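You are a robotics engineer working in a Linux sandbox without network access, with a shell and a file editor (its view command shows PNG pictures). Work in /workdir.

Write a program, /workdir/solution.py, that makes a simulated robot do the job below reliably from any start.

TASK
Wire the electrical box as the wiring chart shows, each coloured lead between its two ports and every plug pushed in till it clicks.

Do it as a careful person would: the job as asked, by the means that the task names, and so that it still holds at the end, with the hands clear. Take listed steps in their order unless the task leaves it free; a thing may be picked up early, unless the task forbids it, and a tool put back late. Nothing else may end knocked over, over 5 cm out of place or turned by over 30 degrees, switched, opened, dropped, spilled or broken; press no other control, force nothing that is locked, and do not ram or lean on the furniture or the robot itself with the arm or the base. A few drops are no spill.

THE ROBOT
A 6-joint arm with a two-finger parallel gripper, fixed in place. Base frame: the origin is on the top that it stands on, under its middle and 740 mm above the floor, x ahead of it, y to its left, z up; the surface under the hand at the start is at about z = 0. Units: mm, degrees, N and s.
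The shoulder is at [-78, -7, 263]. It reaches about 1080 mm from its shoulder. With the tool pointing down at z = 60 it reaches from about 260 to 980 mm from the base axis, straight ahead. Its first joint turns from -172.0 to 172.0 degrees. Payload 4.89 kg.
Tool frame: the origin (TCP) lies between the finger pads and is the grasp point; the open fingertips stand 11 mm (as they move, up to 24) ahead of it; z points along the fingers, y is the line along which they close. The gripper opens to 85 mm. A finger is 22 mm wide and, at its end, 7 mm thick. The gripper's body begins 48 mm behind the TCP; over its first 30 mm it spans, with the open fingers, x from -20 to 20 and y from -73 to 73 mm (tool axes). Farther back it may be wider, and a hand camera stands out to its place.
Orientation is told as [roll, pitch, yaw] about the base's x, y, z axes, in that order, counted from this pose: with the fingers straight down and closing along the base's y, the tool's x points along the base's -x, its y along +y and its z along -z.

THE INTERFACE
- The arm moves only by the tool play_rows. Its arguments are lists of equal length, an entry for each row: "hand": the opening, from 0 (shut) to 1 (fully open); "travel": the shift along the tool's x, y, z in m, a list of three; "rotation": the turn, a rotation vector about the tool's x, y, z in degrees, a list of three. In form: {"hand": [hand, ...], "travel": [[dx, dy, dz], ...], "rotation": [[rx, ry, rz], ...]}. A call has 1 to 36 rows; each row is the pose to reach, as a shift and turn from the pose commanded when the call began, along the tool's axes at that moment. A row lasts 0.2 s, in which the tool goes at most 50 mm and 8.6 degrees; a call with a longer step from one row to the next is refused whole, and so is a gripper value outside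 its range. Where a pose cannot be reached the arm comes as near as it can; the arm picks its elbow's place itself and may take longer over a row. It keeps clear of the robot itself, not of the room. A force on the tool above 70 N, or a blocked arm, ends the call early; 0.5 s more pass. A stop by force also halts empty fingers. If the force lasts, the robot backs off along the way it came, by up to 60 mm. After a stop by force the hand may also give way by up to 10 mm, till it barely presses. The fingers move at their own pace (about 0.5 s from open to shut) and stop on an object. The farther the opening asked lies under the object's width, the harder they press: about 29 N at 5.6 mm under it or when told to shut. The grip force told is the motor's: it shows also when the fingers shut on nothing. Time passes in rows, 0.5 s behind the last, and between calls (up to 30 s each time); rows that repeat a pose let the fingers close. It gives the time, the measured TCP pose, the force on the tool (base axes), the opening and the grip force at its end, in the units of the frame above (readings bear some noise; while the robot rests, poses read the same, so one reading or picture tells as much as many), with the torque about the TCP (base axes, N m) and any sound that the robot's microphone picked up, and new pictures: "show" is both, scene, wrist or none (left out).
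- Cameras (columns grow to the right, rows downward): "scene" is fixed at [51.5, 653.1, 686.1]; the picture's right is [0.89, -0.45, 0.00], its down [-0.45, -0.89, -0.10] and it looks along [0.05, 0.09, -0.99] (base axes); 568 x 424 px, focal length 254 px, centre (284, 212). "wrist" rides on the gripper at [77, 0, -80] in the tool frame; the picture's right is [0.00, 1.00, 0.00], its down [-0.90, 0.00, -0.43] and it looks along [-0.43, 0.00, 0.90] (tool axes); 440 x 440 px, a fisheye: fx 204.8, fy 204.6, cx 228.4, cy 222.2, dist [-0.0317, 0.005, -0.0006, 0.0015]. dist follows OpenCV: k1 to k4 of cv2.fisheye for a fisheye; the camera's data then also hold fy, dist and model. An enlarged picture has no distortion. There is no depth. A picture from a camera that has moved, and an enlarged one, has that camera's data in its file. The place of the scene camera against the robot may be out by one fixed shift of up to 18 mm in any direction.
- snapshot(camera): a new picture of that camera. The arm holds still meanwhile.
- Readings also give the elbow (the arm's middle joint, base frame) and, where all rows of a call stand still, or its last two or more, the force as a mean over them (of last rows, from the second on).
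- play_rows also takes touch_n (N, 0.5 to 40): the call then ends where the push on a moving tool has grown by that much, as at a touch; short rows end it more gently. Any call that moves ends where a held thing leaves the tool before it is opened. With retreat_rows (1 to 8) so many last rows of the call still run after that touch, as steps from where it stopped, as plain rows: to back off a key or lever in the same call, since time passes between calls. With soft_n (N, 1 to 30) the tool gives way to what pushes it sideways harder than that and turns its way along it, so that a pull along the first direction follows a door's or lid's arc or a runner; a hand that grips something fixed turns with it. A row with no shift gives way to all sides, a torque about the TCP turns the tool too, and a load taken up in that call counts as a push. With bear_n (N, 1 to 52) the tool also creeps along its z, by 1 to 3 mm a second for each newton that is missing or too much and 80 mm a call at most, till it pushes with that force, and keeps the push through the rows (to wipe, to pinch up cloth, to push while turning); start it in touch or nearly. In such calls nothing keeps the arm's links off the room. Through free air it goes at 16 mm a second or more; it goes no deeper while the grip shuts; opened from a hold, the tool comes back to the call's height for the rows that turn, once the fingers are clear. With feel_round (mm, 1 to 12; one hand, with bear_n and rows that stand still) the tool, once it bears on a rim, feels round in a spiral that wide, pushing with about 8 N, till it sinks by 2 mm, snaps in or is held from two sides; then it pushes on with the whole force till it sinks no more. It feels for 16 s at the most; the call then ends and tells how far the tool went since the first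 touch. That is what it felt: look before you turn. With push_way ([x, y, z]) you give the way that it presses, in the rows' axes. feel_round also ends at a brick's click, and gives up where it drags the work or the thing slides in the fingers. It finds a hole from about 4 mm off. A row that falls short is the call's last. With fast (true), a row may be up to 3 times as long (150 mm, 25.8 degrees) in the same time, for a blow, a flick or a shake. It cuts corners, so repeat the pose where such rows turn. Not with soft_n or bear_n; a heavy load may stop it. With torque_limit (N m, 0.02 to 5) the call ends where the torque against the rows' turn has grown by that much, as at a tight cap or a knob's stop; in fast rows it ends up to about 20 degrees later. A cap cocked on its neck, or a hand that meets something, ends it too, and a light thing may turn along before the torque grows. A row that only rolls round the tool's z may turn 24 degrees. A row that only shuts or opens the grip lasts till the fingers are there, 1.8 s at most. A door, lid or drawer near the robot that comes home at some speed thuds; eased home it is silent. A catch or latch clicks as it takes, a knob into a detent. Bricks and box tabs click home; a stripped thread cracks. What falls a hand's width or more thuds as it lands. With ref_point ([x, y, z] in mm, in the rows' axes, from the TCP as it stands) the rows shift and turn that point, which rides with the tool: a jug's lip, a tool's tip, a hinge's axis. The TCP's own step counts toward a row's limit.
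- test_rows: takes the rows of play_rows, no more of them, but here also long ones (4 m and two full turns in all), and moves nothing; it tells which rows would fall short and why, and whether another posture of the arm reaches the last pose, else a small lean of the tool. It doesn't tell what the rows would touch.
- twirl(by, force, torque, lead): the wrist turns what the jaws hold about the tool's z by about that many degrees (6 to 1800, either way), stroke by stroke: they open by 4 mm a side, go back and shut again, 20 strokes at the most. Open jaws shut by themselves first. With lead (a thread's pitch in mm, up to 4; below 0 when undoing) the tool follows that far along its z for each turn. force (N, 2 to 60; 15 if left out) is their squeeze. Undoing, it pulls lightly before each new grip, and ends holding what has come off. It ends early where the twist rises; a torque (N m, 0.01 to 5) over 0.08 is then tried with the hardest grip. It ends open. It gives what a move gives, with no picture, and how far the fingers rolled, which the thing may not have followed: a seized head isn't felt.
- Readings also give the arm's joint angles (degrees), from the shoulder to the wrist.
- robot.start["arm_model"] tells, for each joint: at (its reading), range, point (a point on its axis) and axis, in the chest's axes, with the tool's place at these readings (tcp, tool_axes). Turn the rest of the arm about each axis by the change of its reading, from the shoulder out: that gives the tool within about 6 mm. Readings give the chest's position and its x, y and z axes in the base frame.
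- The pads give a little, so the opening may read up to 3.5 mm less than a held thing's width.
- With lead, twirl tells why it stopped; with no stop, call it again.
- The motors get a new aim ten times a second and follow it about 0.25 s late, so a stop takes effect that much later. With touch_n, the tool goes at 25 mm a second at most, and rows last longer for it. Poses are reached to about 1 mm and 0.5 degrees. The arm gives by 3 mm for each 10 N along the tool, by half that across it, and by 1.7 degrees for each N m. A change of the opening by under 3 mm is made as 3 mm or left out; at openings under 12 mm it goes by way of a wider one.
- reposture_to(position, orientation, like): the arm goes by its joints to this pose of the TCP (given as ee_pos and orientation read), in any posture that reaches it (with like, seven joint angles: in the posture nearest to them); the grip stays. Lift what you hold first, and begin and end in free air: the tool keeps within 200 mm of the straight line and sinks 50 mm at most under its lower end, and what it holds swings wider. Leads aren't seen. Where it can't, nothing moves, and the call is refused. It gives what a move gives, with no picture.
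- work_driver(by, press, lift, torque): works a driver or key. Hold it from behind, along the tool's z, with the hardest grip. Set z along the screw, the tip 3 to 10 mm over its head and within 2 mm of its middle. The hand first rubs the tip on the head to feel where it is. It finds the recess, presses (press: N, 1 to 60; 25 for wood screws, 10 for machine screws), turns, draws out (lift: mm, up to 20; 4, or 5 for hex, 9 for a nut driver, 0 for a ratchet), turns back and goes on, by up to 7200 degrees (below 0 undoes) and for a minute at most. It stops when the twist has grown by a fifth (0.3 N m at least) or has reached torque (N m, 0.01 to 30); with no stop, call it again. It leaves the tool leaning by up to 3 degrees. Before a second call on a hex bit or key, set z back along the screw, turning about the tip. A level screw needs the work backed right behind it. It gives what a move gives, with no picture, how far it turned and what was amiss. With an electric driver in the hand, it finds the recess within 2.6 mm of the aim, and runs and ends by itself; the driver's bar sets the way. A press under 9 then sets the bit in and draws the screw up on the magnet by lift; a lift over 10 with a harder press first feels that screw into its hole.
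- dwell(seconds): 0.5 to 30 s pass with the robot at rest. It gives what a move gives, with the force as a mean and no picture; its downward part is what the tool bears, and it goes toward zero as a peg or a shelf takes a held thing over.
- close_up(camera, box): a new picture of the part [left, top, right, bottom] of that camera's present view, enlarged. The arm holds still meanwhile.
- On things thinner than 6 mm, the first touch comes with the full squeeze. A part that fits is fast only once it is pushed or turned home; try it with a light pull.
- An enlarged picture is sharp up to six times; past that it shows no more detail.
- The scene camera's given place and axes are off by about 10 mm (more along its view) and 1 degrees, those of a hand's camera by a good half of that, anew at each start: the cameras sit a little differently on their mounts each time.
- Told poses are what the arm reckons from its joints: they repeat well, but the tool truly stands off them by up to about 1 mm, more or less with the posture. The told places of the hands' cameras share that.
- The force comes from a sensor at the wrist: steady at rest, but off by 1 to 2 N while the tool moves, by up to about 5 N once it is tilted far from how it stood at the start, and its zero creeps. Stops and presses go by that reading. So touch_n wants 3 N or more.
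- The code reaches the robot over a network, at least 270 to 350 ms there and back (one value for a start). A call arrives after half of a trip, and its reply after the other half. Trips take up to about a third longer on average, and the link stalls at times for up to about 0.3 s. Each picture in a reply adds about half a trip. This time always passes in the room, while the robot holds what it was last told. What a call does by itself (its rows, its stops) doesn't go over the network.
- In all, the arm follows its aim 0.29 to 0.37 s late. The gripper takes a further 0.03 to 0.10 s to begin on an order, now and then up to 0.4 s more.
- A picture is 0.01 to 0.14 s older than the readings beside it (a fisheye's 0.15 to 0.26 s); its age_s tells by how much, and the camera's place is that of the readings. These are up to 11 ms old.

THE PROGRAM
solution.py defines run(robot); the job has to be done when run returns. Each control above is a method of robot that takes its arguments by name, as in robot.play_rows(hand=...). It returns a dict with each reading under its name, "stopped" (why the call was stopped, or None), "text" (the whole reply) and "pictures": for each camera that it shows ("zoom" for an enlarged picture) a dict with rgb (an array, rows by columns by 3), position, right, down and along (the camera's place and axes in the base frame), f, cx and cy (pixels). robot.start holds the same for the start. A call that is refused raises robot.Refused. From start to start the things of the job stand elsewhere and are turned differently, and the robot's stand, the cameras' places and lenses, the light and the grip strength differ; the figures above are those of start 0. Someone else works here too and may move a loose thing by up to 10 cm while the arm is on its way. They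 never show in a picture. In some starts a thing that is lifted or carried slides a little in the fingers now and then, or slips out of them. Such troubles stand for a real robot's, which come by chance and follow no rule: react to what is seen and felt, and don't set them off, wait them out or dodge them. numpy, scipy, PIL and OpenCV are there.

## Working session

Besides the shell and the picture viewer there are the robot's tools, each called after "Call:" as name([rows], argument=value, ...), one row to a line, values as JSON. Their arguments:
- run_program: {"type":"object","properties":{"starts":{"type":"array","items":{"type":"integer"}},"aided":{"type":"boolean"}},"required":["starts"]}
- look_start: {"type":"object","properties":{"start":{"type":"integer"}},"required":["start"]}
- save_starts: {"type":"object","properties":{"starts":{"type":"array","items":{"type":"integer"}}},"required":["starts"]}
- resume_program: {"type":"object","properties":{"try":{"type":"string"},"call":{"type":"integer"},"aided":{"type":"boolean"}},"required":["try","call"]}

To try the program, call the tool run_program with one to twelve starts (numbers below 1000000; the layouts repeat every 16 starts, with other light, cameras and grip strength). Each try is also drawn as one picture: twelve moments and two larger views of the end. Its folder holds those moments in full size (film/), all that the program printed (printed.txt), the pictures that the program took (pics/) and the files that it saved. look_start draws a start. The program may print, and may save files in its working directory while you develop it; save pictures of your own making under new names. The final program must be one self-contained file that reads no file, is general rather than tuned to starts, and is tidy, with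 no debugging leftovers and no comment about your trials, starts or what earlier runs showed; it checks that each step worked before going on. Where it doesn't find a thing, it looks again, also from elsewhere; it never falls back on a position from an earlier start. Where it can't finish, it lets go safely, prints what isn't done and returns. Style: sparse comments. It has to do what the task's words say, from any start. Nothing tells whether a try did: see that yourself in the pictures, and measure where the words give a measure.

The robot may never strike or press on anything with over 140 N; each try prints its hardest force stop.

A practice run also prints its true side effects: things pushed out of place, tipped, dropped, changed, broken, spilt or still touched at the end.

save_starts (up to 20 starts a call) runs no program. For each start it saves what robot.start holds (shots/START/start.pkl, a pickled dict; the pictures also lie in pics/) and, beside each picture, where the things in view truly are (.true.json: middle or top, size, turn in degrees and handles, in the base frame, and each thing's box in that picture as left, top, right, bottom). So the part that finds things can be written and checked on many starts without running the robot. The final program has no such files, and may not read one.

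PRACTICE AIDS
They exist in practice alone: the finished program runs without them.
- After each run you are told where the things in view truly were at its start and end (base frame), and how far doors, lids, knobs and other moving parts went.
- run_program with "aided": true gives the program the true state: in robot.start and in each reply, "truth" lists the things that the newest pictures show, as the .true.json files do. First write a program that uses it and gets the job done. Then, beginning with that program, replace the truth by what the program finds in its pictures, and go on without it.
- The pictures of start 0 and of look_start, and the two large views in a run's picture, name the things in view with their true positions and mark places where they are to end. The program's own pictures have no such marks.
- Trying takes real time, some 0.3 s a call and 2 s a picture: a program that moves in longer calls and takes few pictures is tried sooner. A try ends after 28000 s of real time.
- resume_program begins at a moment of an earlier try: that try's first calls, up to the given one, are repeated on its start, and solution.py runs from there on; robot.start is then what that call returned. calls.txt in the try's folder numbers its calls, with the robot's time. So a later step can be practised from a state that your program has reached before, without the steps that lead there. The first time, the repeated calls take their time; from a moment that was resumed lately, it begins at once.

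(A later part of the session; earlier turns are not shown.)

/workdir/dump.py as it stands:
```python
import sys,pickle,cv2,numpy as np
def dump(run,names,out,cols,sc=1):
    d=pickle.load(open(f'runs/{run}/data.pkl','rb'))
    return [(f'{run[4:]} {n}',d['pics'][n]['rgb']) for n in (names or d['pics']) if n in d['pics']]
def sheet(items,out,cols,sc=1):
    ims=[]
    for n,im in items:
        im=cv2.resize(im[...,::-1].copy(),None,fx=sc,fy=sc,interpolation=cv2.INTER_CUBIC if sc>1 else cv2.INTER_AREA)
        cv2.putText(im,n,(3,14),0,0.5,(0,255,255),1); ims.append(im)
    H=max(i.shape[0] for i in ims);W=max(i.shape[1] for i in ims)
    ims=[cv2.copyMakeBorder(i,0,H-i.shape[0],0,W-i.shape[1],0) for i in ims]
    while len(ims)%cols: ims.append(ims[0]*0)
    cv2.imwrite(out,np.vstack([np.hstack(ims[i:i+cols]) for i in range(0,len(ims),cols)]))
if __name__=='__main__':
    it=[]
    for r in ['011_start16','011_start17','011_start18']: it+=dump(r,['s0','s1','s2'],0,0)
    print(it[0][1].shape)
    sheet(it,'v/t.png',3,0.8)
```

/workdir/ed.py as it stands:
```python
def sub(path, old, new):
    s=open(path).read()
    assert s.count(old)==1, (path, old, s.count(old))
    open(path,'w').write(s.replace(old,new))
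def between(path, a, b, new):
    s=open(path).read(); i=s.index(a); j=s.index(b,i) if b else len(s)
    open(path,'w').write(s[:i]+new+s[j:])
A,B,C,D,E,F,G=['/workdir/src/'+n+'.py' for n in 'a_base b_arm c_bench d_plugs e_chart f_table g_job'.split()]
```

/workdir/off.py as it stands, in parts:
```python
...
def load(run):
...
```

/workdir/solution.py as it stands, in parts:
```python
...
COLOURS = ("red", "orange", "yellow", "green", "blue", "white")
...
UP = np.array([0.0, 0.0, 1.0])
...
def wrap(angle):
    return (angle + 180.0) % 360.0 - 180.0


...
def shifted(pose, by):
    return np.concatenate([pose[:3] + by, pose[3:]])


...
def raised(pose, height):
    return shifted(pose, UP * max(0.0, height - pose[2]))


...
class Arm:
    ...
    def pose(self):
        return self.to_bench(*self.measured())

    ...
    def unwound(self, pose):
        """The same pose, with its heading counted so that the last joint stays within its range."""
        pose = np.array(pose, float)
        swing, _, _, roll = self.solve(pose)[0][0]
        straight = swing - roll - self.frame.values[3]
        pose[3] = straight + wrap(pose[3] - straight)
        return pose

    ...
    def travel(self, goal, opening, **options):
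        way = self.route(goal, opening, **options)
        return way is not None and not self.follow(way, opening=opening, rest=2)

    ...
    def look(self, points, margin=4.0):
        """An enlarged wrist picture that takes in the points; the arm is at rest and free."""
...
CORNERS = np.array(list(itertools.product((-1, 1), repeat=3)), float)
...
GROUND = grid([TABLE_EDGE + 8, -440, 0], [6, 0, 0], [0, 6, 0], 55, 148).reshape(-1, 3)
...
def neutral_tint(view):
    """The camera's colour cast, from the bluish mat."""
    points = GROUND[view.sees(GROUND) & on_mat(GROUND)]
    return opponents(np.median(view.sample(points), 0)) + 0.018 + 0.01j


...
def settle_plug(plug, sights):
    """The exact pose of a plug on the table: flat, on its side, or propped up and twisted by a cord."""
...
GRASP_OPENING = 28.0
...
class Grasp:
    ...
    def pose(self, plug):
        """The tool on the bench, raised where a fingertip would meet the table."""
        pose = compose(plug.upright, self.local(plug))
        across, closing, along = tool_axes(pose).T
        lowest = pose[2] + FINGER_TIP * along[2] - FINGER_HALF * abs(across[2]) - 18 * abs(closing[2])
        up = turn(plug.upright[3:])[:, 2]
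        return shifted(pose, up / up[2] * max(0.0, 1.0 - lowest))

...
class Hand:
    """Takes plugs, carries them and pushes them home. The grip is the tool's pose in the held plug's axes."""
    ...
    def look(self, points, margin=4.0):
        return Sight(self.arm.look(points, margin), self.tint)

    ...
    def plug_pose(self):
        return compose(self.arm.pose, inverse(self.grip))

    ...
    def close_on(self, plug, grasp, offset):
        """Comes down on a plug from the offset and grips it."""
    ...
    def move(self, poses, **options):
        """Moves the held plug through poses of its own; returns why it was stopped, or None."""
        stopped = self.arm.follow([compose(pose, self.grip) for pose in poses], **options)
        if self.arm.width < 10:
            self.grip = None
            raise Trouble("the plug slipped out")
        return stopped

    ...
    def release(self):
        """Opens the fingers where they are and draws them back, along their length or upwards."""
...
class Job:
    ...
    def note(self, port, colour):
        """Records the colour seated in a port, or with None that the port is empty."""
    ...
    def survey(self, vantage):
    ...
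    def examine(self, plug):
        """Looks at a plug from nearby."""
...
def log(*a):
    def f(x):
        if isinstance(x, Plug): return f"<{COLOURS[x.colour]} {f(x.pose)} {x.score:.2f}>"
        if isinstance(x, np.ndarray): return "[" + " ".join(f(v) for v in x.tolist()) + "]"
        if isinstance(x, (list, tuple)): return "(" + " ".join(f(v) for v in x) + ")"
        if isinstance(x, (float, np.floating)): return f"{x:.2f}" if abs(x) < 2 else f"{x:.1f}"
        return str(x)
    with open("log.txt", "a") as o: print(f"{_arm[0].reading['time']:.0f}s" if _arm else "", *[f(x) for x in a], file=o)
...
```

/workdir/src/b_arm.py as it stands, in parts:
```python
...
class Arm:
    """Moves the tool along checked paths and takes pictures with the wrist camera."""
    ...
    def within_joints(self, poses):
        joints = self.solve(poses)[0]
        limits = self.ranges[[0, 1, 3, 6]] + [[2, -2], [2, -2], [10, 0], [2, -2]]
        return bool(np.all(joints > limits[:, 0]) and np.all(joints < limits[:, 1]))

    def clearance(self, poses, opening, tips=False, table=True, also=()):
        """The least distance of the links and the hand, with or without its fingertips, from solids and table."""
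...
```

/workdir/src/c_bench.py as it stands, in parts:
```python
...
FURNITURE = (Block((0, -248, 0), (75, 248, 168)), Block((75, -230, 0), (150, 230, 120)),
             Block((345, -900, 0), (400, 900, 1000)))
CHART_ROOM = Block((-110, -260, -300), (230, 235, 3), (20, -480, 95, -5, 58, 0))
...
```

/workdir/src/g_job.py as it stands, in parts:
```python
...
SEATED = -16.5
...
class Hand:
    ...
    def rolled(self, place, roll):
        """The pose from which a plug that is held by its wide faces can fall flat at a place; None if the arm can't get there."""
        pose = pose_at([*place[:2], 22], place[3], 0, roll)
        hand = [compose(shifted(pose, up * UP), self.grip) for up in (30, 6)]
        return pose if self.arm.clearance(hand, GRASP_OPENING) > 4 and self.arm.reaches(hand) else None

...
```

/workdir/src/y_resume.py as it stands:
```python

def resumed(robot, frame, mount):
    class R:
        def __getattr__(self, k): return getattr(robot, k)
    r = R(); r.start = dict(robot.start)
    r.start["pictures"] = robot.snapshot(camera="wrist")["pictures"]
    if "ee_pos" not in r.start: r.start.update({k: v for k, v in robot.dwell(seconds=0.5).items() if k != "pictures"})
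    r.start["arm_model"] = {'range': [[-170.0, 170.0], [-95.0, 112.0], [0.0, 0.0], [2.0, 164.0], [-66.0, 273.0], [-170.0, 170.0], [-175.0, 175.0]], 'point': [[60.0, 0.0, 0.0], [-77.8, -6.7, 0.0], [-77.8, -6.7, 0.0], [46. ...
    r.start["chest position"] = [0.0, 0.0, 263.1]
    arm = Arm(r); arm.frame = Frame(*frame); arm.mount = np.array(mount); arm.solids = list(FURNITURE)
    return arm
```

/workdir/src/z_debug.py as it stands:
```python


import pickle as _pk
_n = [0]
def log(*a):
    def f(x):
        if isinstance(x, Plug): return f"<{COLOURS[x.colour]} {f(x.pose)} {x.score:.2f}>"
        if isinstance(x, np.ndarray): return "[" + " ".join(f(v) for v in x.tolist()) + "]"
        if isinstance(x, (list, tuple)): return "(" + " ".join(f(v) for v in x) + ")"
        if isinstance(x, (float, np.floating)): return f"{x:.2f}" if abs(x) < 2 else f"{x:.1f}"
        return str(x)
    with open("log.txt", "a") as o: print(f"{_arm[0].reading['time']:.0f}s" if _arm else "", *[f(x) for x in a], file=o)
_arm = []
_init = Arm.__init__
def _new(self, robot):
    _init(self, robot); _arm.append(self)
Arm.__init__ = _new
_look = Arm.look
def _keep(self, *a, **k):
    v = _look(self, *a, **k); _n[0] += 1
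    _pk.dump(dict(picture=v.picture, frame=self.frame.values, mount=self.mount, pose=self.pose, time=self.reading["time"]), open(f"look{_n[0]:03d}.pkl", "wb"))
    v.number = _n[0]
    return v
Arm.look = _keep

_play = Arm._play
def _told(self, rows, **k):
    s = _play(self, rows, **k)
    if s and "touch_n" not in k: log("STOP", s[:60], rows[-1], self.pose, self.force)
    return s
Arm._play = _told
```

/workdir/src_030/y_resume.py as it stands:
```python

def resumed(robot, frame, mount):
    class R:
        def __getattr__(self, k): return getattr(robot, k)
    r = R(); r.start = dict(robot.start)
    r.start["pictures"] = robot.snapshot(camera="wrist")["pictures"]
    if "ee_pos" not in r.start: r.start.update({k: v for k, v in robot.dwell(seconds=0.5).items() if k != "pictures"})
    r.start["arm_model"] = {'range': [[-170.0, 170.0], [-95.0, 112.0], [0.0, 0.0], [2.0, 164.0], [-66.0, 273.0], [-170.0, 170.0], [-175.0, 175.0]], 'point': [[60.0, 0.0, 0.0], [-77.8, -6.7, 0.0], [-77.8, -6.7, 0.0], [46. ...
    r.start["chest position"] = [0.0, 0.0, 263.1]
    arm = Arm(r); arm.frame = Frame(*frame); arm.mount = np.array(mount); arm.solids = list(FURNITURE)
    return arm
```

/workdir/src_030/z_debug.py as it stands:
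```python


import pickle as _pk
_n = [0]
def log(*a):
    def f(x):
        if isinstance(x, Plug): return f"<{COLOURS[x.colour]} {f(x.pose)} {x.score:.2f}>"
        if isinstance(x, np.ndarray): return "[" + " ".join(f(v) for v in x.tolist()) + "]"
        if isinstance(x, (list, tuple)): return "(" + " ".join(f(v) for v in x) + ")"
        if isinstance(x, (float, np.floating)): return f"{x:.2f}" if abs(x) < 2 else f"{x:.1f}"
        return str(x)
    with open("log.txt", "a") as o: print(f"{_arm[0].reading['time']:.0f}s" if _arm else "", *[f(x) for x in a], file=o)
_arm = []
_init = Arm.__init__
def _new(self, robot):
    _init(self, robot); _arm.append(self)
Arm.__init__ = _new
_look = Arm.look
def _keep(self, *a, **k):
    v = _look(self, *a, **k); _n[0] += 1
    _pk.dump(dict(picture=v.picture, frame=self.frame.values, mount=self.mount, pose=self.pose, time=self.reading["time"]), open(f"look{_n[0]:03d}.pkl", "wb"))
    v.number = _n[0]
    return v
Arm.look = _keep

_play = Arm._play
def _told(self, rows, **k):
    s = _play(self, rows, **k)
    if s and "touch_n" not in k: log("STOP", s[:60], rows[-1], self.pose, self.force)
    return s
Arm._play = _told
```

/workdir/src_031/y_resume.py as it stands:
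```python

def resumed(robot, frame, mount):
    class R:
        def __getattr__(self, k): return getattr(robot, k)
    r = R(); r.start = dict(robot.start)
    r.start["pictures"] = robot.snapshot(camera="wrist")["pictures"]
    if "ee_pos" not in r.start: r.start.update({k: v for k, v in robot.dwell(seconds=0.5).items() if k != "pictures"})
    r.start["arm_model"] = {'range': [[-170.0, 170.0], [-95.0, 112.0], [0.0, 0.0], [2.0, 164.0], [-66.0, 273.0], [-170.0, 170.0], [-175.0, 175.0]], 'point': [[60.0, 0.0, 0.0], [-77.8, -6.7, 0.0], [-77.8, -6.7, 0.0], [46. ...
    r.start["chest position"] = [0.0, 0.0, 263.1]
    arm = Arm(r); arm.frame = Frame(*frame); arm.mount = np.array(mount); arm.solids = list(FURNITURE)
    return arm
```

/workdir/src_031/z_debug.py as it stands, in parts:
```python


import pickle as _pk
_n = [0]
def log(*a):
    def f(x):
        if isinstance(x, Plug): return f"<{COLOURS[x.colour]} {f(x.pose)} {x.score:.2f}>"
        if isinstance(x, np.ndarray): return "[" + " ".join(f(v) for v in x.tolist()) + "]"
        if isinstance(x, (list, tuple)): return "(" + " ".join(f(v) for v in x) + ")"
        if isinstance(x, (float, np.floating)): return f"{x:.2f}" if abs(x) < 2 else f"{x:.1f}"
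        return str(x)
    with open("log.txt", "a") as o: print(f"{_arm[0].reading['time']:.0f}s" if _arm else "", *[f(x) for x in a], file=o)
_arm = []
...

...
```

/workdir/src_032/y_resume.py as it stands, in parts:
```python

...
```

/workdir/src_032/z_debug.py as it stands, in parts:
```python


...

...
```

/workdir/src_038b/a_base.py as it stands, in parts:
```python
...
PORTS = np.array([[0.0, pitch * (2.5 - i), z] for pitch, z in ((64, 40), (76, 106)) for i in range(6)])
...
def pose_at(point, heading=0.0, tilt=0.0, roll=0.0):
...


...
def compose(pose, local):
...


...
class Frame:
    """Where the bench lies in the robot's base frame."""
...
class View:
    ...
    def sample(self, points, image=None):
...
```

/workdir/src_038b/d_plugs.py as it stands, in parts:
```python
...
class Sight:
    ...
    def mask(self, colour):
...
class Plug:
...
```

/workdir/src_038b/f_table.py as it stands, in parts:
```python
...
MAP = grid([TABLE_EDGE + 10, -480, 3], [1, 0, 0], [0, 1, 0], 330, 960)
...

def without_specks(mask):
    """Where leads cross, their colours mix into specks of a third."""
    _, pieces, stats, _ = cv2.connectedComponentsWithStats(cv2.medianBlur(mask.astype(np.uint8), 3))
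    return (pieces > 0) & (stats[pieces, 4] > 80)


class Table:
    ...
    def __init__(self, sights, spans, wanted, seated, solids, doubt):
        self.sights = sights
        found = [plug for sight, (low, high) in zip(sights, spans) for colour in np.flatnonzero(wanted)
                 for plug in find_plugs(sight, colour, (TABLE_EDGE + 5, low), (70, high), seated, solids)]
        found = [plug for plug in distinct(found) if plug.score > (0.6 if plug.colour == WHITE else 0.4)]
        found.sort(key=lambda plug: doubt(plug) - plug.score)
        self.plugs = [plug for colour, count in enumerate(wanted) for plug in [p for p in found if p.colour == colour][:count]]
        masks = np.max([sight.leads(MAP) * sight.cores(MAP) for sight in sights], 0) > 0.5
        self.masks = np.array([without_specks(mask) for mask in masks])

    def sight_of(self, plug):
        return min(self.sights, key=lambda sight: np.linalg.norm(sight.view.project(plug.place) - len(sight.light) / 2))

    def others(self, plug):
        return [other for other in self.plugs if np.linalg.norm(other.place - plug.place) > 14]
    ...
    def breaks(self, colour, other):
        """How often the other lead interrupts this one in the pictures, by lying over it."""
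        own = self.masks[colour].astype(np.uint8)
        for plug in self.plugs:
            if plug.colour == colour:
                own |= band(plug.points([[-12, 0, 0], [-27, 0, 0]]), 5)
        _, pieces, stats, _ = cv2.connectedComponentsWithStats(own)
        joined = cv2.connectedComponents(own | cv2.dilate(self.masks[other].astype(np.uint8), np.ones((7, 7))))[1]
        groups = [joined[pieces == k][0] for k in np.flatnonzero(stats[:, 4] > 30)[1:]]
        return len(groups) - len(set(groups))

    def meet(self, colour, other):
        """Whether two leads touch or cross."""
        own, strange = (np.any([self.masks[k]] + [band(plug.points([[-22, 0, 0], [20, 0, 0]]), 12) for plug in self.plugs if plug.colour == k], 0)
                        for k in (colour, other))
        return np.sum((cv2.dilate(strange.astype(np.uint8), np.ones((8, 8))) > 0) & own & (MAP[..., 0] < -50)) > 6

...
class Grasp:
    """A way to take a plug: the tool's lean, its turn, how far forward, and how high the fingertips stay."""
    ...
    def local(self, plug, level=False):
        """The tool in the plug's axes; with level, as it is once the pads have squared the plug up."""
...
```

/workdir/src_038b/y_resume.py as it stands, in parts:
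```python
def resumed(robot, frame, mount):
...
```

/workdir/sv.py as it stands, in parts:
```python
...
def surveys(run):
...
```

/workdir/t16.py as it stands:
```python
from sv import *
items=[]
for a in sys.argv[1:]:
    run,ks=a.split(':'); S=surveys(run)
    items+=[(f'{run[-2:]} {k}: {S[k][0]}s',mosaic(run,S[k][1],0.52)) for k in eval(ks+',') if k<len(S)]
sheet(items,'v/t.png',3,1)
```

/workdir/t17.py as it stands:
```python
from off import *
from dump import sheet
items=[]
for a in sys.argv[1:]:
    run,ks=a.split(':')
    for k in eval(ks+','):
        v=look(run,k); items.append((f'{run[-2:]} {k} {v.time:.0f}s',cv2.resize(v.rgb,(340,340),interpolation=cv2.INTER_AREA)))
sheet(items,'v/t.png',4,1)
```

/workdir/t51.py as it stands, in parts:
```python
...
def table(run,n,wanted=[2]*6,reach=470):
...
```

```bash
cd /workdir && cat > t52.py <<'E'
from off import *
import glob
C,TRUE=pickle.load(open('cases.pkl','rb'))
class R: pass
def arm_for(s):
    r=R(); r.start=pickle.load(open(f'shots/{s}/start.pkl','rb')); a=Arm(r); a.frame=Frame(*TRUE[s%16]); a.solids=[*FURNITURE,CHART_ROOM]; return a
if __name__=='__main__':
  for s in range(16):
    a=arm_for(s)
    if s==0: print(a.upper,a.fore,a.wrist,a.tool,a.offsets)
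    base=a.frame.axes.T@(-a.frame.origin)
    out=[]
    for port in range(6,12):
        ok=[]
        for roll in (86,-86):
            for flip,tilt in ((0,35),(0,52),(180,-35),(180,-52)):
                g=Grasp(tilt,0,flip,-1.5,1.5).local(Plug(0,pose_at((0,0,9),0,0,90)),True)
                p=compose(pose_at(PORTS[port]+[SEATED,0,0],0,0,roll),g)
                if a.within_joints(p): ok.append((round(a.clearance(p,18)),roll,tilt))
        out.append(max(ok) if ok else None)
    print(s,base.round()[:2],out)
E
python3 t52.py
```

```text
425.03492555744094 391.9589300374114 100.02063836859338 241.99959285098623 [np.float64(137.95959000000002), np.float64(7.037239999999997), np.float64(133.99356792729378)]
0 [-220. -599.] [(-52, 86, 35), (-52, 86, 35), (22, -86, 52), (22, -86, 52), (22, -86, 52), (22, -86, 52)]
1 [ 79. 600.] [(22, 86, 52), (22, 86, 52), (22, 86, 52), (22, 86, 52), (22, -86, 52), (22, -86, 52)]
2 [-219. -602.] [(-52, 86, 35), (22, -86, 52), (22, -86, 52), (22, -86, 52), (22, -86, 52), (22, -86, 52)]
3 [-219. -601.] [(-52, 86, 35), (22, -86, 52), (22, -86, 52), (22, -86, 52), (22, -86, 52), (22, -86, 52)]
4 [-169.  649.] [(22, 86, 52), (22, 86, 52), (22, 86, 52), (22, 86, 52), (-51, -86, 35), (-51, -86, 35)]
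5 [-219. -651.] [(-52, 86, 35), (-52, 86, 35), (22, -86, 52), (22, -86, 52), (22, -86, 52), (22, -86, 52)]
6 [-170.  650.] [(22, 86, 52), (22, 86, 52), (22, 86, 52), (22, 86, 52), (-51, -86, 35), (-52, -86, 35)]
7 [-219. -600.] [(-52, 86, 35), (-52, 86, 35), (22, -86, 52), (22, -86, 52), (22, -86, 52), (22, -86, 52)]
8 [-219. -600.] [(-52, 86, 35), (-52, 86, 35), (22, -86, 52), (22, -86, 52), (22, -86, 52), (22, -86, 52)]
9 [-219. -550.] [(-52, 86, 35), (22, -86, 52), (22, -86, 52), (22, -86, 52), (22, -86, 52), (22, -86, 52)]
10 [-171. -649.] [(-52, 86, 35), (-52, 86, 35), (22, -86, 52), (22, -86, 52), (22, -86, 52), (22, -86, 52)]
11 [-219. -599.] [(-52, 86, 35), (-52, 86, 35), (22, -86, 52), (22, -86, 52), (22, -86, 52), (22, -86, 52)]
12 [-219. -599.] [(-52, 86, 35), (22, -86, 52), (22, -86, 52), (22, -86, 52), (22, -86, 52), (22, -86, 52)]
13 [-220. -600.] [(-52, 86, 35), (-52, 86, 35), (22, -86, 52), (22, -86, 52), (22, -86, 52), (22, -86, 52)]
14 [ 31. 650.] [(22, 86, 52), (22, 86, 52), (22, 86, 52), (22, -86, 52), (22, -86, -52), (-39, -86, 52)]
15 [ 81. 600.] [(22, 86, 52), (22, 86, 52), (22, 86, 52), (22, 86, 52), (22, -86, 52), (22, -86, 52)]
```

```bash
cd /workdir && grep -n "next\|ROLL\|grasp <" runs/049_start148/log.txt | sed -n '38,80p' | cut -c1-150; grep -n "next\|ROLL\|SEATED\|NOTIN" runs/049_start138/log.txt | cut -c1-110 | sed -n '14,70p'; python3 t16.py 049_start148:30,31,32,33,34,35,36,37,38 049_start138:13,14,15,17,18,19,21,22,23,24,25,26
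```

```text
227:1132s next <white [-189.3 49.0 7.0 83.5 0.00 0.00] 0.80> 10
229:1155s grasp <white [-189.1 49.0 9.1 -86.4 -10.7 -83.7] 0.43> 3.1 (0 -15 0) 0 5.2 [0.00 0.00 45.0]
236:1187s next <white [-251.6 -4.5 7.0 47.3 0.00 0.00] 1.02> 10
238:1197s grasp <white [-250.8 -3.4 9.9 49.2 2.3 74.2] 0.51> 3.4 (0 15 0) 0 5.2 [0.00 0.00 45.0]
242:1216s ROLL 52.0
246:1234s next <white [-196.5 -77.6 7.0 -28.1 0.00 0.00] 0.84> 10
248:1249s grasp <white [-195.4 -76.7 8.8 -33.0 0.06 89.3] 0.41> 2.6 (180 0 0) 0 1.50 [0.00 0.00 45.0]
252:1269s ROLL -52.0
256:1291s next <white [-245.0 -42.1 7.0 -55.7 0.00 0.00] 0.80> 10
258:1301s grasp <white [-244.8 -41.8 8.9 -55.3 -0.01 90.0] 0.48> 3.1 (0 0 0) 0 5.2 [0.00 0.00 45.0]
262:1317s ROLL 52.0
266:1336s next <white [-260.1 -57.9 7.0 -64.2 0.00 0.00] 0.78> 10
268:1346s grasp <white [-259.6 -57.8 9.1 -64.3 -0.03 89.8] 0.49> 3.2 (0 0 -10) 0 5.2 [0.00 0.00 45.0]
272:1362s ROLL -52.0
276:1381s next <white [-280.5 -97.3 7.0 -83.1 0.00 0.00] 0.82> 10
278:1392s grasp <white [-279.5 -97.2 8.8 -84.0 -0.05 90.4] 0.52> 3.5 (0 0 10) 0 5.2 [0.00 0.00 45.0]
282:1406s ROLL 52.0
286:1424s next <white [-193.9 -102.1 7.0 -37.9 0.00 0.00] 0.85> 10
288:1440s grasp <white [-193.2 -101.1 8.9 -42.4 -0.04 89.0] 0.42> 3.0 (180 -15 0) 0 1.50 [0.00 0.00 45.0]
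292:1460s ROLL -52.0
296:1482s next <white [-263.6 -60.9 7.0 -74.5 0.00 0.00] 0.86> 10
298:1493s grasp <white [-261.7 -60.6 9.0 105.7 0.05 90.6] 0.41> 3.5 (180 15 0) 0 5.2 [0.00 0.00 45.0]
302:1511s ROLL 52.0
306:1529s next <white [-298.6 40.8 7.0 -102.1 0.00 0.00] 0.70> 10
308:1546s grasp <white [-297.4 40.4 9.0 -98.7 0.12 90.1] 0.51> 9.0 (180 0 0) -13 5.2 [0.00 0.00 45.0]
312:1565s ROLL -52.0
316:1594s next <white [-286.9 50.0 7.0 -1.36 0.00 0.00] 0.86> 10
318:1609s grasp <white [-286.5 49.7 16.0 -182.6 -23.9 5.9] 0.47> 0.07 (0 35 0) -1.50 1.50 [0.00 0.00 45.0]
106:563s SEATED 2
109:570s next <orange [-278.1 -89.3 7.0 -9.8 0.00 0.00] 1.05> 4
118:609s next <orange [-206.7 -55.2 7.0 -11.9 0.00 0.00] 0.96> 4
124:647s ROLL -52.0
128:664s next <orange [-99.7 -98.4 7.0 -3.2 0.00 0.00] 0.96> 4
136:694s next <orange [-110.2 -83.8 7.0 -8.2 0.00 0.00] 1.01> 4
146:731s SEATED 4
150:742s next <orange [-197.3 -31.5 7.0 125.0 0.00 0.00] 0.85> 11
156:769s ROLL -52.0
160:787s next <orange [-209.7 -52.0 7.0 133.3 0.00 0.00] 0.93> 11
166:845s ROLL 52.0
170:868s next <green [-202.3 -111.3 7.0 146.9 0.00 0.00] 0.96> 9
180:916s SEATED 9
183:922s next <white [-231.9 150.4 7.0 115.8 0.00 0.00] 0.95> 10
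193:963s SEATED 10
196:970s next <orange [-253.1 -165.1 7.0 -144.1 0.00 0.00] 0.95> 11
202:1006s ROLL -52.0
206:1025s next <orange [-264.1 -93.0 7.0 129.7 0.00 0.00] 0.95> 11
214:1053s NOTIN
219:1082s next <orange [-233.6 -38.4 7.0 39.6 0.00 0.00] 0.94> 11
232:1130s NOTIN
237:1160s next <orange [-214.9 -76.7 7.0 112.6 0.00 0.00] 0.76> 11
243:1191s ROLL 52.0
247:1208s next <orange [-223.7 -22.6 7.0 91.0 0.00 0.00] 0.85> 11
253:1234s ROLL -52.0
257:1252s next <orange [-210.7 26.5 7.0 75.8 0.00 0.00] 0.70> 11
263:1279s ROLL 52.0
267:1297s next <orange [-224.6 -13.9 7.0 86.8 0.00 0.00] 0.81> 11
273:1324s ROLL -52.0
277:1343s next <orange [-213.7 14.7 7.0 74.9 0.00 0.00] 0.78> 11
283:1397s ROLL 52.0
288:1420s next <orange [-267.8 -182.1 7.0 -158.7 0.00 0.00] 0.97> 4
295:1456s next <orange [-245.8 -179.5 7.0 -164.5 0.00 0.00] 0.96> 4
305:1522s SEATED 4
308:1530s next <orange [-210.3 -121.1 7.0 158.5 0.00 0.00] 1.02> 11
320:1582s SEATED 11
324:1588s next <red [-247.0 198.7 7.0 121.5 0.00 0.00] 0.89> 6
334:1630s SEATED 6
338:1636s next <blue [-188.3 144.7 7.0 110.7 0.00 0.00] 0.84> 7
348:1677s next <yellow [-263.9 247.3 7.0 127.1 0.00 0.00] 0.97> 8
358:1721s SEATED 8
362:1727s next <blue [-243.9 112.3 7.0 121.6 0.00 0.00] 0.93> 7
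372:1771s SEATED 7
```

View /workdir/v/t.png

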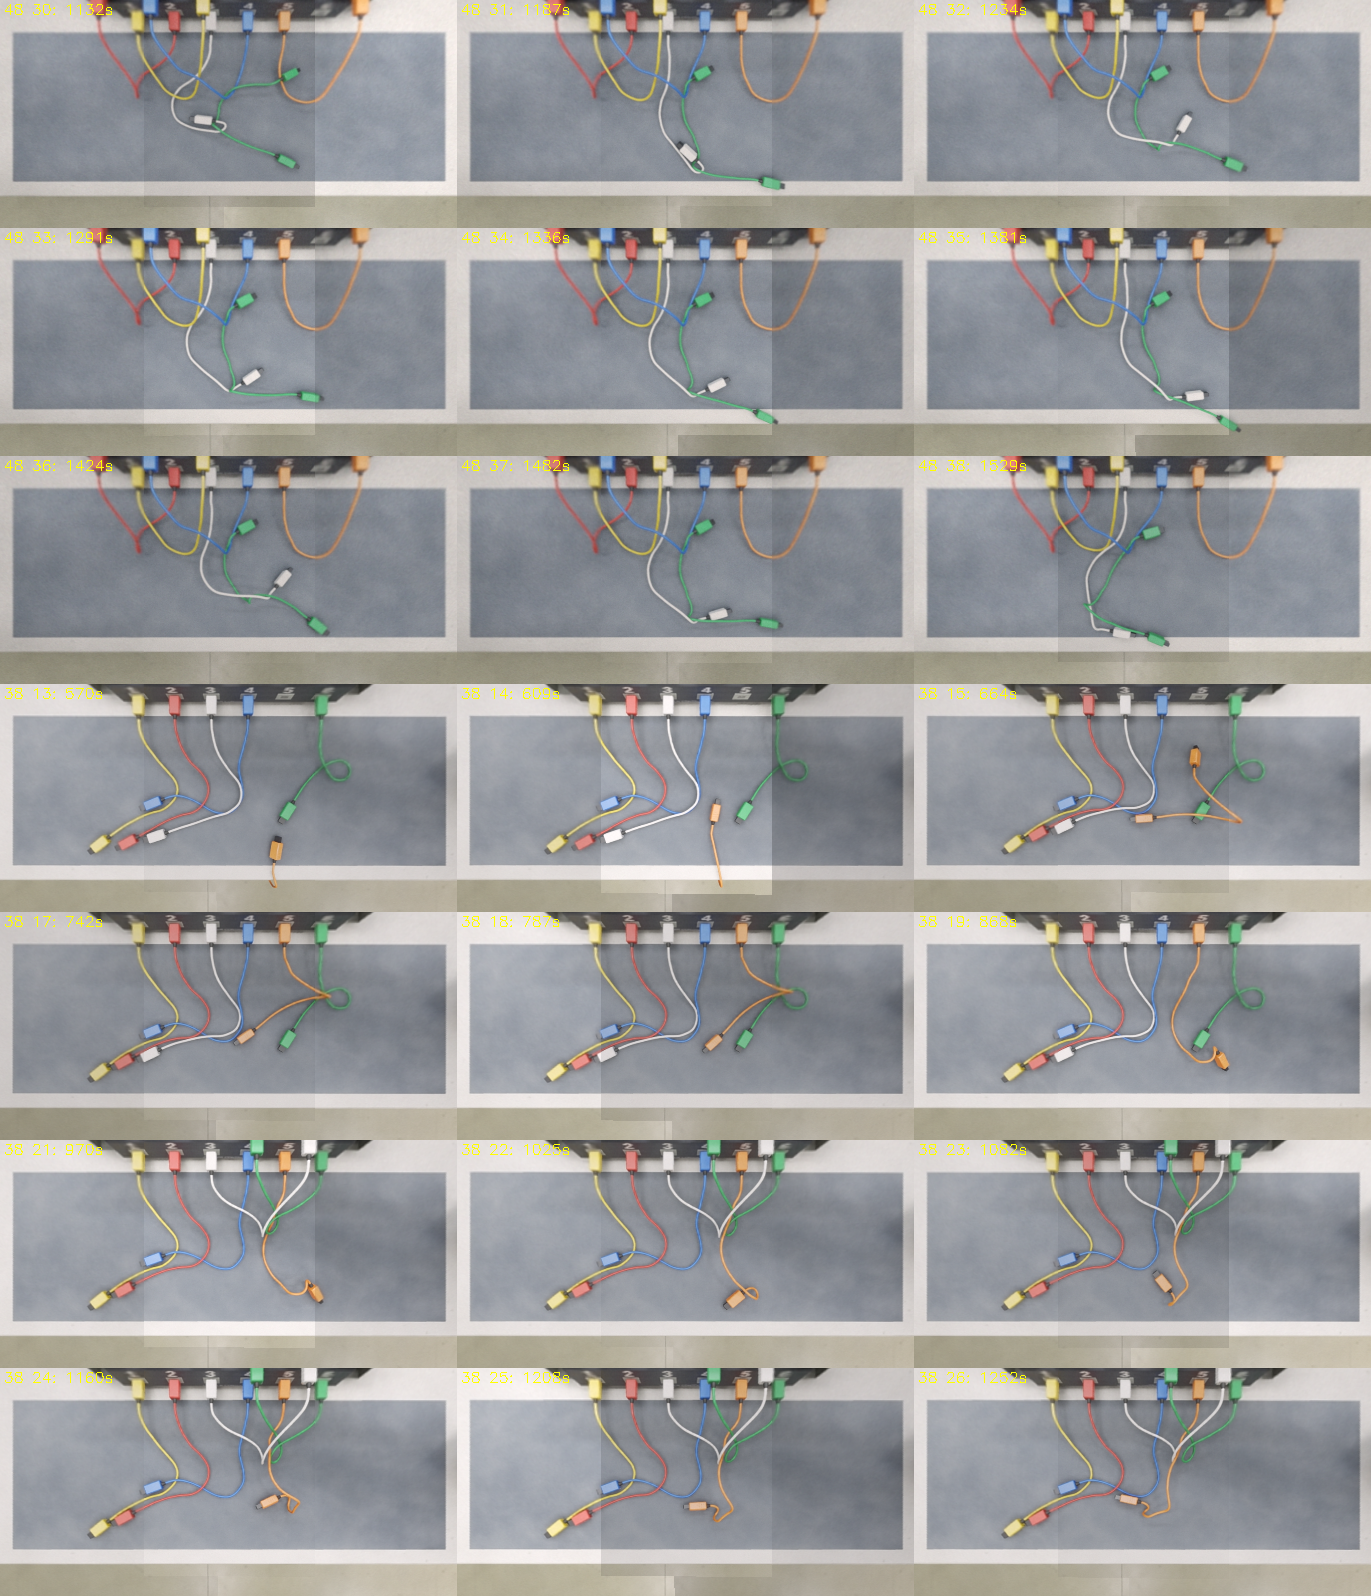

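```bash
cd /workdir && cat > mkres.py <<'E'
"""python3 mkres.py RUN TIME body  -> src/x_res.py, prints the call to resume from (the survey logged at TIME)"""
import sys,re
run,t,body=sys.argv[1],int(sys.argv[2]),sys.argv[3]
L=open(f'runs/{run}/log.txt').read()
cal=re.search(r'CAL \[([^\]]*)\] \[([^\]]*)\]',L)
ch=re.search(r'chart \[([^\]]*)\]',L)
seated=set()
for l in L.splitlines():
    m=re.match(r'(\d+)s (SEATED|GONE) (\d+)',l)
    if m and int(m[1])<=t: (seated.add)(int(m[3]))
calls=[l.split() for l in open(f'runs/{run}/calls.txt')]
call=[c[0] for c in calls if c[3]=='close_up' and float(c[1])<t+1][-1]
tup=lambda s:tuple(map(float,s.split()))
src=open('src/y_resume.py').read()+f'''

def resumed_job(robot):
    arm = resumed(robot, {tup(cal[1])}, {tup(cal[2])}); arm.opening = GRASP_OPENING
    job = Job.__new__(Job); job.arm = arm; job.seated = {{}}; job.furniture = list(arm.solids) + [CHART_ROOM]
    job.tried = {seated or 'set()'}; job.laid = np.zeros(6); job.attempts = [collections.Counter() for _ in COLOURS]
    job.misses = []; job.presses = collections.Counter(); job.gauged = True
    job.far = -np.sign((arm.frame.axes.T @ -arm.frame.origin)[1])
    job.hand = Hand(arm, neutral_tint(arm.look(GROUND)))
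    job.wiring = np.array({[int(x) for x in ch[1].split()]}).reshape(6, 2)
    arm.solids = list(job.furniture)
    for port in job.tried: job.note(port, int(np.argwhere(job.wiring == port)[0, 0]))
    return job
'''+open(body).read()
open('src/x_res.py','w').write(src)
print(run,'call',call,sorted(seated))
E
cat > b_stretch.py <<'E'

COL = "orange"
def run(robot):
    job = resumed_job(robot); arm, hand = job.arm, job.hand
    colour = COLOURS.index(COL)
    job.survey(0)
    plug, sight = job.examine([p for p in job.table.plugs if p.colour == colour][0])
    print("seen", plug.pose.round(), plug.on_side)
    anchor = job.anchor(colour)
    bent = wrap(plug.heading + 180)
    if abs(bent) > 120 and bent * (plug.place[1] - anchor[1]) > 0:
        bent -= math.copysign(360, bent)
    at = lambda d, roll=0, z=45: pose_at([anchor[0] - d, anchor[1], z], 180, 0, roll)
    for flip in (0, 180):
        grasp = Grasp(0, 0, flip, 0, 5.2)
        end = arm.unwound(compose(at(300), grasp.local(plug, True)))
        if abs(end[3] - arm.unwound(grasp.pose(plug))[3] + bent) < 60 and arm.travel(shifted(grasp.pose(plug), 45 * UP), GRASP_OPENING, then=[grasp.pose(plug), end]):
            break
    else:
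        print("no grasp"); return
    plug = settle_plug(plug, [sight, hand.look(plug.place + CORNERS * [30, 30, 7])])
    hand.close_on(plug, grasp, 45 * UP)
    print("width", arm.width, flip)
    hand.move([raised(hand.plug_pose, 45), at(230)], step=20, rest=3)
    f0 = arm.force
    for d in list(range(240, 280, 10)) + list(range(280, 340, 3)):
        hand.move([at(d)], step=5, rest=3)
        f = arm.force - f0
        print(d, hand.plug_pose[:3].round(1), f.round(1), arm.width)
        if f[0] > 3: break
    hand.move([at(d - 45)], step=10, rest=2)
    hand.move([at(d - 45, 0, 9.5)], step=10, rest=2)
    hand.release()
    job.survey(0)
    plug, sight = job.examine([p for p in job.table.plugs if p.colour == colour][0])
    print("seen", plug.pose.round(), plug.on_side)
E
python3 mkres.py 049_start138 1208 b_stretch.py; cat mk.sh; sh mk.sh x_res; tail -3 solution.py; ls runs | tail -3
```

```text
049_start138 call 743 [0, 1, 2, 3, 4, 5, 9, 10]
cat src/[a-h]_*.py ${1:+src/$1.py} src/z_debug.py > solution.py && python3 -c "import ast;ast.parse(open('solution.py').read())" && python3 -m pyflakes solution.py 2>/dev/null | head
    if s and "touch_n" not in k: log("STOP", s[:60], rows[-1], self.pose, self.force)
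    return s
Arm._play = _told
049_start150
049_start154
049_start162
```

Call:
resume_program(try="049_start138", call=743)

```text
start 138: the program ran to its end; ended at 1305 s after 54 calls; force stops 0; side effects: none; picture: runs/050_start138/film.png
truly, at the start (base frame, mm): green lead middle [557.0, -617.0, 3.0]; green plug middle [509.0, -713.0, 7.0], turned 140.0 degrees; green plug middle [470.0, -679.0, 7.0], turned 140.0 degrees; red lead middle [632.0, -415.0, 3.0]; red plug middle [571.0, -503.0, 7.0], turned 131.0 degrees; red plug middle [537.0, -463.0, 7.0], turned 131.0 degrees; orange lead middle [522.0, -501.0, 3.0]; orange plug middle [478.0, -601.0, 7.0], turned 136.0 degrees; orange plug middle [440.0, -565.0, 7.0], turned 136.0 degrees; yellow lead middle [377.0, -399.0, 3.0]; yellow plug middle [327.0, -493.0, 7.0], turned 138.0 degrees; yellow plug middle [288.0, -459.0, 7.0], turned 138.0 degrees; blue lead middle [255.0, -306.0, 3.0]; blue plug middle [208.0, -388.0, 7.0], turned 153.0 degrees; blue plug middle [161.0, -365.0, 7.0], turned 153.0 degrees; white lead middle [333.0, -160.0, 3.0]
truly, at the end (base frame, mm): green lead middle [340.0, -448.0, 53.0]; green plug middle [234.0, -459.0, 40.0], turned 135.0 degrees; green plug middle [320.0, -545.0, 106.0], turned 135.0 degrees; red lead middle [514.0, -531.0, 13.0]; red plug middle [660.0, -548.0, 7.0], turned -106.0 degrees; red plug middle [415.0, -640.0, 40.0], turned 135.0 degrees; orange lead middle [387.0, -379.0, 33.0]; orange plug middle [506.0, -278.0, 10.0], turned 124.0 degrees; orange plug middle [280.0, -504.0, 40.0], turned -46.0 degrees; yellow lead middle [556.0, -572.0, 11.0]; yellow plug middle [706.0, -566.0, 7.0], turned -96.0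 degrees; blue lead middle [455.0, -481.0, 11.0]; blue plug middle [580.0, -550.0, 7.0], turned -115.0 degrees; blue plug middle [325.0, -550.0, 40.0], turned 135.0 degrees; white lead middle [372.0, -478.0, 52.0]; white plug middle [267.0, -492.0, 106.0], turned 135.0 degrees
seen [-224.  -21.   10.   93.    0.  106.] True
width 14.0 0
240 [-279.9  -95.8   44.6] [-0.  -0.3  0.3] 14.0
250 [-289.8  -95.2   45.5] [ 0.2 -0.1  0.3] 14.0
260 [-300.2  -96.1   45.4] [-0.1 -0.4  0.2] 14.0
270 [-310.3  -95.8   44.9] [ 0.2 -0.4 -0.1] 14.0
280 [-320.2  -95.4   45.2] [ 0.6 -0.5  0. ] 14.0
283 [-322.9  -95.1   44.8] [ 0.3 -0.2  0.3] 14.0
286 [-326.5  -95.4   44.8] [0.5 0.1 0.3] 14.0
289 [-328.9  -95.6   45. ] [ 0.6 -0.1  0.2] 14.0
292 [-332.2  -95.2   44.8] [0.5 0.1 0.2] 14.0
295 [-335.3  -95.8   44.5] [ 0.4 -0.3 -0.1] 14.0
298 [-338.4  -95.6   44.4] [ 0.3 -0.1  0.5] 14.0
301 [-341.6  -95.4   45.3] [0.5 0.1 0.4] 14.0
304 [-343.6  -95.2   45.3] [ 0.7 -0.1  0.3] 14.0
307 [-347.3  -95.8   45.2] [ 0.7 -0.   0.2] 14.0
310 [-350.3  -95.3   45.2] [ 0.7 -0.1  0.5] 14.0
313 [-352.4  -95.4   45.1] [0.9 0.2 0.2] 14.0
316 [-355.6  -95.1   45. ] [ 0.9 -0.1  0.2] 14.0
319 [-358.8  -95.6   44.7] [ 0.7 -0.2  0.2] 14.0
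322 [-362.   -95.4   44.8] [1.1 0.  0.2] 14.0
325 [-365.1  -95.4   44.6] [1.3 0.1 0.3] 14.0
328 [-368.   -95.1   44.8] [ 1.7 -0.1  0.3] 14.0
331 [-370.7  -95.8   44.8] [2.2 0.2 0.3] 14.0
334 [-373.7  -95.3   44.8] [ 3.8 -0.1  0.2] 14.0
seen [-325.  -97.    9.  168.   -1.   94.] True
```

```bash
cd /workdir && python3 t16.py 050_start138:0,1 && cp v/t.png v/a.png && ls runs/050_start138/*.pkl && python3 t17.py 050_start138:5,10 && python3 -c "
import cv2,numpy as np
a=cv2.imread('v/a.png');b=cv2.imread('v/t.png');w=max(a.shape[1],b.shape[1])
cv2.imwrite('v/t.png',np.vstack([np.pad(x,((0,0),(0,w-x.shape[1]),(0,0))) for x in (a,b)]))"
```

```text
runs/050_start138/look001.pkl
runs/050_start138/look002.pkl
runs/050_start138/look003.pkl
runs/050_start138/look004.pkl
runs/050_start138/look005.pkl
runs/050_start138/look006.pkl
runs/050_start138/look007.pkl
runs/050_start138/look008.pkl
runs/050_start138/look009.pkl
runs/050_start138/look010.pkl
```

View /workdir/v/t.png

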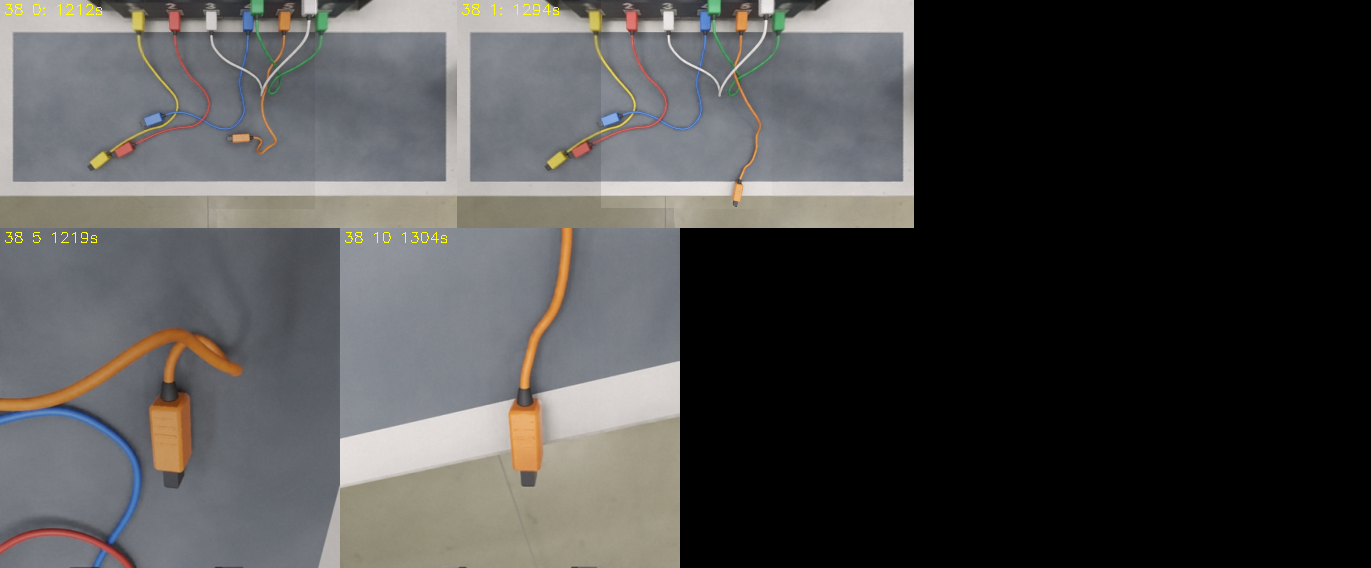

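```bash
cd /workdir && cat > b_stretch.py <<'E'

COL = "orange"
ROLLS = (52, -52)
def run(robot):
  job = resumed_job(robot); arm, hand = job.arm, job.hand
  colour = COLOURS.index(COL)
  for roll in ROLLS + (None,):
    job.survey(0)
    plug, sight = job.examine([p for p in job.table.plugs if p.colour == colour][0])
    print("seen", plug.pose.round(), plug.on_side)
    if roll is None or not plug.on_side: return
    anchor = job.anchor(colour)
    bent = wrap(plug.heading + 180)
    if abs(bent) > 120 and bent * (plug.place[1] - anchor[1]) > 0:
        bent -= math.copysign(360, bent)
    at = lambda d, roll=0, z=45: pose_at([anchor[0] - d, anchor[1], z], 180, 0, roll)
    for flip in (0, 180):
        grasp = Grasp(0, 0, flip, 0, 5.2)
        end = arm.unwound(compose(at(300), grasp.local(plug, True)))
        if abs(end[3] - arm.unwound(grasp.pose(plug))[3] + bent) < 60 and arm.travel(shifted(grasp.pose(plug), 45 * UP), GRASP_OPENING, then=[grasp.pose(plug), end]):
            break
    else:
        print("no grasp"); return
    plug = settle_plug(plug, [sight, hand.look(plug.place + CORNERS * [30, 30, 7])])
    hand.close_on(plug, grasp, 45 * UP)
    print("width", arm.width, flip, [(r, hand.rolled(at(260), r) is not None) for r in (52, -52, 60, -60, 70, -70)])
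    hand.move([raised(hand.plug_pose, 45), at(230)], step=20, rest=3)
    hand.move([at(290, roll)], step=20, rest=3)
    f0 = arm.force
    for d in list(range(300, 320, 10)) + list(range(320, 345, 3)):
        hand.move([at(d, roll)], step=5, rest=3)
        f = arm.force - f0
        if f[0] > 4: break
    print(d, hand.plug_pose[:3].round(1), f.round(1), arm.width)
    place = at(265, roll, 22) + [0, 50, 0, -35, 0, 0]
    hand.move([shifted(place, 15 * UP)], step=10, rest=2)
    hand.move([place], step=4, touch_n=4)
    hand.release()
E
python3 mkres.py 049_start138 1208 b_stretch.py; sh mk.sh x_res
```

```text
049_start138 call 743 [0, 1, 2, 3, 4, 5, 9, 10]
```

Call:
resume_program(try="049_start138", call=743)

```text
start 138: the program ran to its end; ended at 1282 s after 43 calls; force stops 0; side effects: none; picture: runs/051_start138/film.png
truly, at the start (base frame, mm): green lead middle [557.0, -617.0, 3.0]; green plug middle [509.0, -713.0, 7.0], turned 140.0 degrees; green plug middle [470.0, -679.0, 7.0], turned 140.0 degrees; red lead middle [632.0, -415.0, 3.0]; red plug middle [571.0, -503.0, 7.0], turned 131.0 degrees; red plug middle [537.0, -463.0, 7.0], turned 131.0 degrees; orange lead middle [522.0, -501.0, 3.0]; orange plug middle [478.0, -601.0, 7.0], turned 136.0 degrees; orange plug middle [440.0, -565.0, 7.0], turned 136.0 degrees; yellow lead middle [377.0, -399.0, 3.0]; yellow plug middle [327.0, -493.0, 7.0], turned 138.0 degrees; yellow plug middle [288.0, -459.0, 7.0], turned 138.0 degrees; blue lead middle [255.0, -306.0, 3.0]; blue plug middle [208.0, -388.0, 7.0], turned 153.0 degrees; blue plug middle [161.0, -365.0, 7.0], turned 153.0 degrees; white lead middle [333.0, -160.0, 3.0]
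truly, at the end (base frame, mm): green lead middle [340.0, -447.0, 53.0]; green plug middle [234.0, -459.0, 40.0], turned 135.0 degrees; green plug middle [320.0, -545.0, 106.0], turned 135.0 degrees; red lead middle [514.0, -531.0, 13.0]; red plug middle [660.0, -548.0, 7.0], turned -106.0 degrees; red plug middle [415.0, -640.0, 40.0], turned 135.0 degrees; orange lead middle [396.0, -388.0, 43.0]; orange plug middle [527.0, -334.0, 7.0], turned 92.0 degrees; orange plug middle [280.0, -504.0, 40.0], turned -46.0 degrees; yellow lead middle [556.0, -572.0, 11.0]; yellow plug middle [706.0, -566.0, 7.0], turned -96.0 degrees; yellow plug middle [461.0, -685.0, 40.0], turned 135.0 degrees; blue lead middle [455.0, -481.0, 11.0]; blue plug middle [580.0, -550.0, 7.0], turned -115.0 degrees; blue plug middle [325.0, -550.0, 40.0], turned 135.0 degrees; white lead middle [372.0, -478.0, 52.0]
seen [-224.  -22.   10.   91.   -2.  106.] True
width 14.0 0 [(52, True), (-52, False), (60, True), (-60, False), (70, False), (-70, False)]
338 [-376.   -96.6   44.4] [ 5.6  0.1 -0.3] 14.0
seen [-301.  -44.    7.  137.    1.   -2.] False
```

```bash
cd /workdir && cp -r src src_049 && cat > e1.py <<'E'
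from ed import *
sub(F, '''        self.masks = np.array([without_specks(mask) for mask in masks])
''', '''        self.masks = np.array([without_specks(mask) for mask in masks])
        self.rgb = np.zeros(MAP.shape)
        for sight, (low, high) in zip(sights, spans):
            rows = (MAP[:, 0, 1] > low) & (MAP[:, 0, 1] < high)
            self.rgb[rows] = sight.view.sample(MAP[rows])
''')
sub(F, '''        own = self.masks[colour].astype(np.uint8)
        for plug in self.plugs:
            if plug.colour == colour:
''', '''        own, strange = self.masks[[colour, other]]
        shared = grown(own, 13) & grown(strange, 13)
        if not np.any(shared & own) or not np.any(shared & strange):
            return 0
        tones = [np.median(self.rgb[grown(shared, 15) & mask], 0) for mask in (own, strange)]
        own = (own | shared & ((self.rgb - np.mean(tones, 0)) @ (tones[0] - tones[1]) > 0)).astype(np.uint8)
        for plug in self.plugs:
            if plug.colour == colour:
''')
sub(F, '''own | cv2.dilate(self.masks[other].astype(np.uint8), np.ones((7, 7))))[1]''', '''own | grown(strange, 7) | shared)[1]''')
sub(F, '''np.sum((cv2.dilate(strange.astype(np.uint8), np.ones((8, 8))) > 0) & own''', '''np.sum(grown(strange, 8) & own''')
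sub(F, '''def without_specks(mask):''', '''def grown(mask, size):
    return cv2.dilate(mask.astype(np.uint8), np.ones((size, size))) > 0


def without_specks(mask):''')
E
python3 e1.py && cat > t53.py <<'E'
from t51 import *
import collections
O={}
for f in sorted(glob.glob('/workdir/src_049/[a-h]_*.py')): exec(compile(open(f).read(),f,'exec'),O)
res=collections.defaultdict(list)
for d in sorted(glob.glob('runs/0[345]*_start*')):
    run=os.path.basename(d)
    if not os.path.exists(d+'/log.txt') or 'CAL' not in open(d+'/log.txt').read() or run[:3]<'031': continue
    S=surveys(run)
    if not S: continue
    T=table(run,S[0][1]); s=int(run.split('start')[1])
    for a in range(6):
        for b in range(a):
            if T.meet(a,b):
                old=O['Table'].breaks(T,b,a)-O['Table'].breaks(T,a,b); new=T.breaks(b,a)-T.breaks(a,b)
                res[s%16,COLOURS[a],COLOURS[b]].append((old,new))
for k in sorted(res): print(k,res[k])
E
python3 t53.py
```

```text
(0, 'green', 'red') [(0, 0), (0, 0), (0, 0), (0, 0), (0, 0), (0, 0)]
(1, 'blue', 'yellow') [(0, 0), (0, 0), (0, 0), (0, 0), (0, 0), (0, 0)]
(4, 'blue', 'yellow') [(0, 1), (1, 1), (1, 0), (1, 0), (1, 0), (1, 0), (1, 0)]
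(4, 'green', 'red') [(-1, 1), (-1, 1), (-1, 1), (-1, 1), (-1, 1), (-1, 1), (0, 1)]
(5, 'orange', 'red') [(0, 0), (0, 0), (0, 0), (0, 0), (0, 0), (0, 0), (0, 0)]
(5, 'white', 'blue') [(4, 3), (4, 4), (4, 4), (4, 4), (4, 3), (4, 3), (4, 4)]
(6, 'white', 'blue') [(1, 2), (0, 2), (0, 2), (0, 2), (1, 2), (0, 2)]
(6, 'white', 'yellow') [(-1, -1)]
(7, 'blue', 'yellow') [(-1, 0), (0, 1), (-1, 0), (-1, 0), (-1, 0), (-1, 0)]
(7, 'orange', 'red') [(-2, -1), (-2, -2), (-3, -1), (-3, -1), (-2, -2), (-2, -2)]
(8, 'blue', 'orange') [(0, 0), (0, 0), (0, 0), (0, 0), (0, 0)]
(8, 'blue', 'yellow') [(0, 0), (0, 0), (0, 0), (0, 0), (0, 0)]
(9, 'green', 'red') [(-1, -1), (-1, -1)]
(10, 'orange', 'red') [(0, 1), (0, 1), (0, 1), (0, 0)]
(10, 'white', 'blue') [(0, 0), (0, 0), (0, 0), (0, 0)]
(11, 'white', 'blue') [(2, 2), (2, 2)]
(11, 'yellow', 'orange') [(4, 4), (4, 4)]
(12, 'yellow', 'orange') [(1, 1)]
(13, 'yellow', 'orange') [(0, -1), (-1, 0), (-1, 0), (0, -1)]
(14, 'blue', 'orange') [(0, 0), (0, 0), (0, 0), (1, 0)]
(14, 'blue', 'yellow') [(-3, -3), (-3, -3), (-3, -3), (-2, -2)]
(14, 'green', 'red') [(-1, -3), (-1, -3), (-1, -3), (-1, -3)]
(14, 'white', 'blue') [(1, 1)]
(14, 'white', 'yellow') [(1, 1)]
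(14, 'yellow', 'orange') [(0, 1), (0, 1), (0, 1), (0, 1)]
(15, 'green', 'red') [(-1, -1), (-1, -1), (-1, -1), (-1, -1), (-1, -1)]
(15, 'white', 'yellow') [(0, 0)]
```

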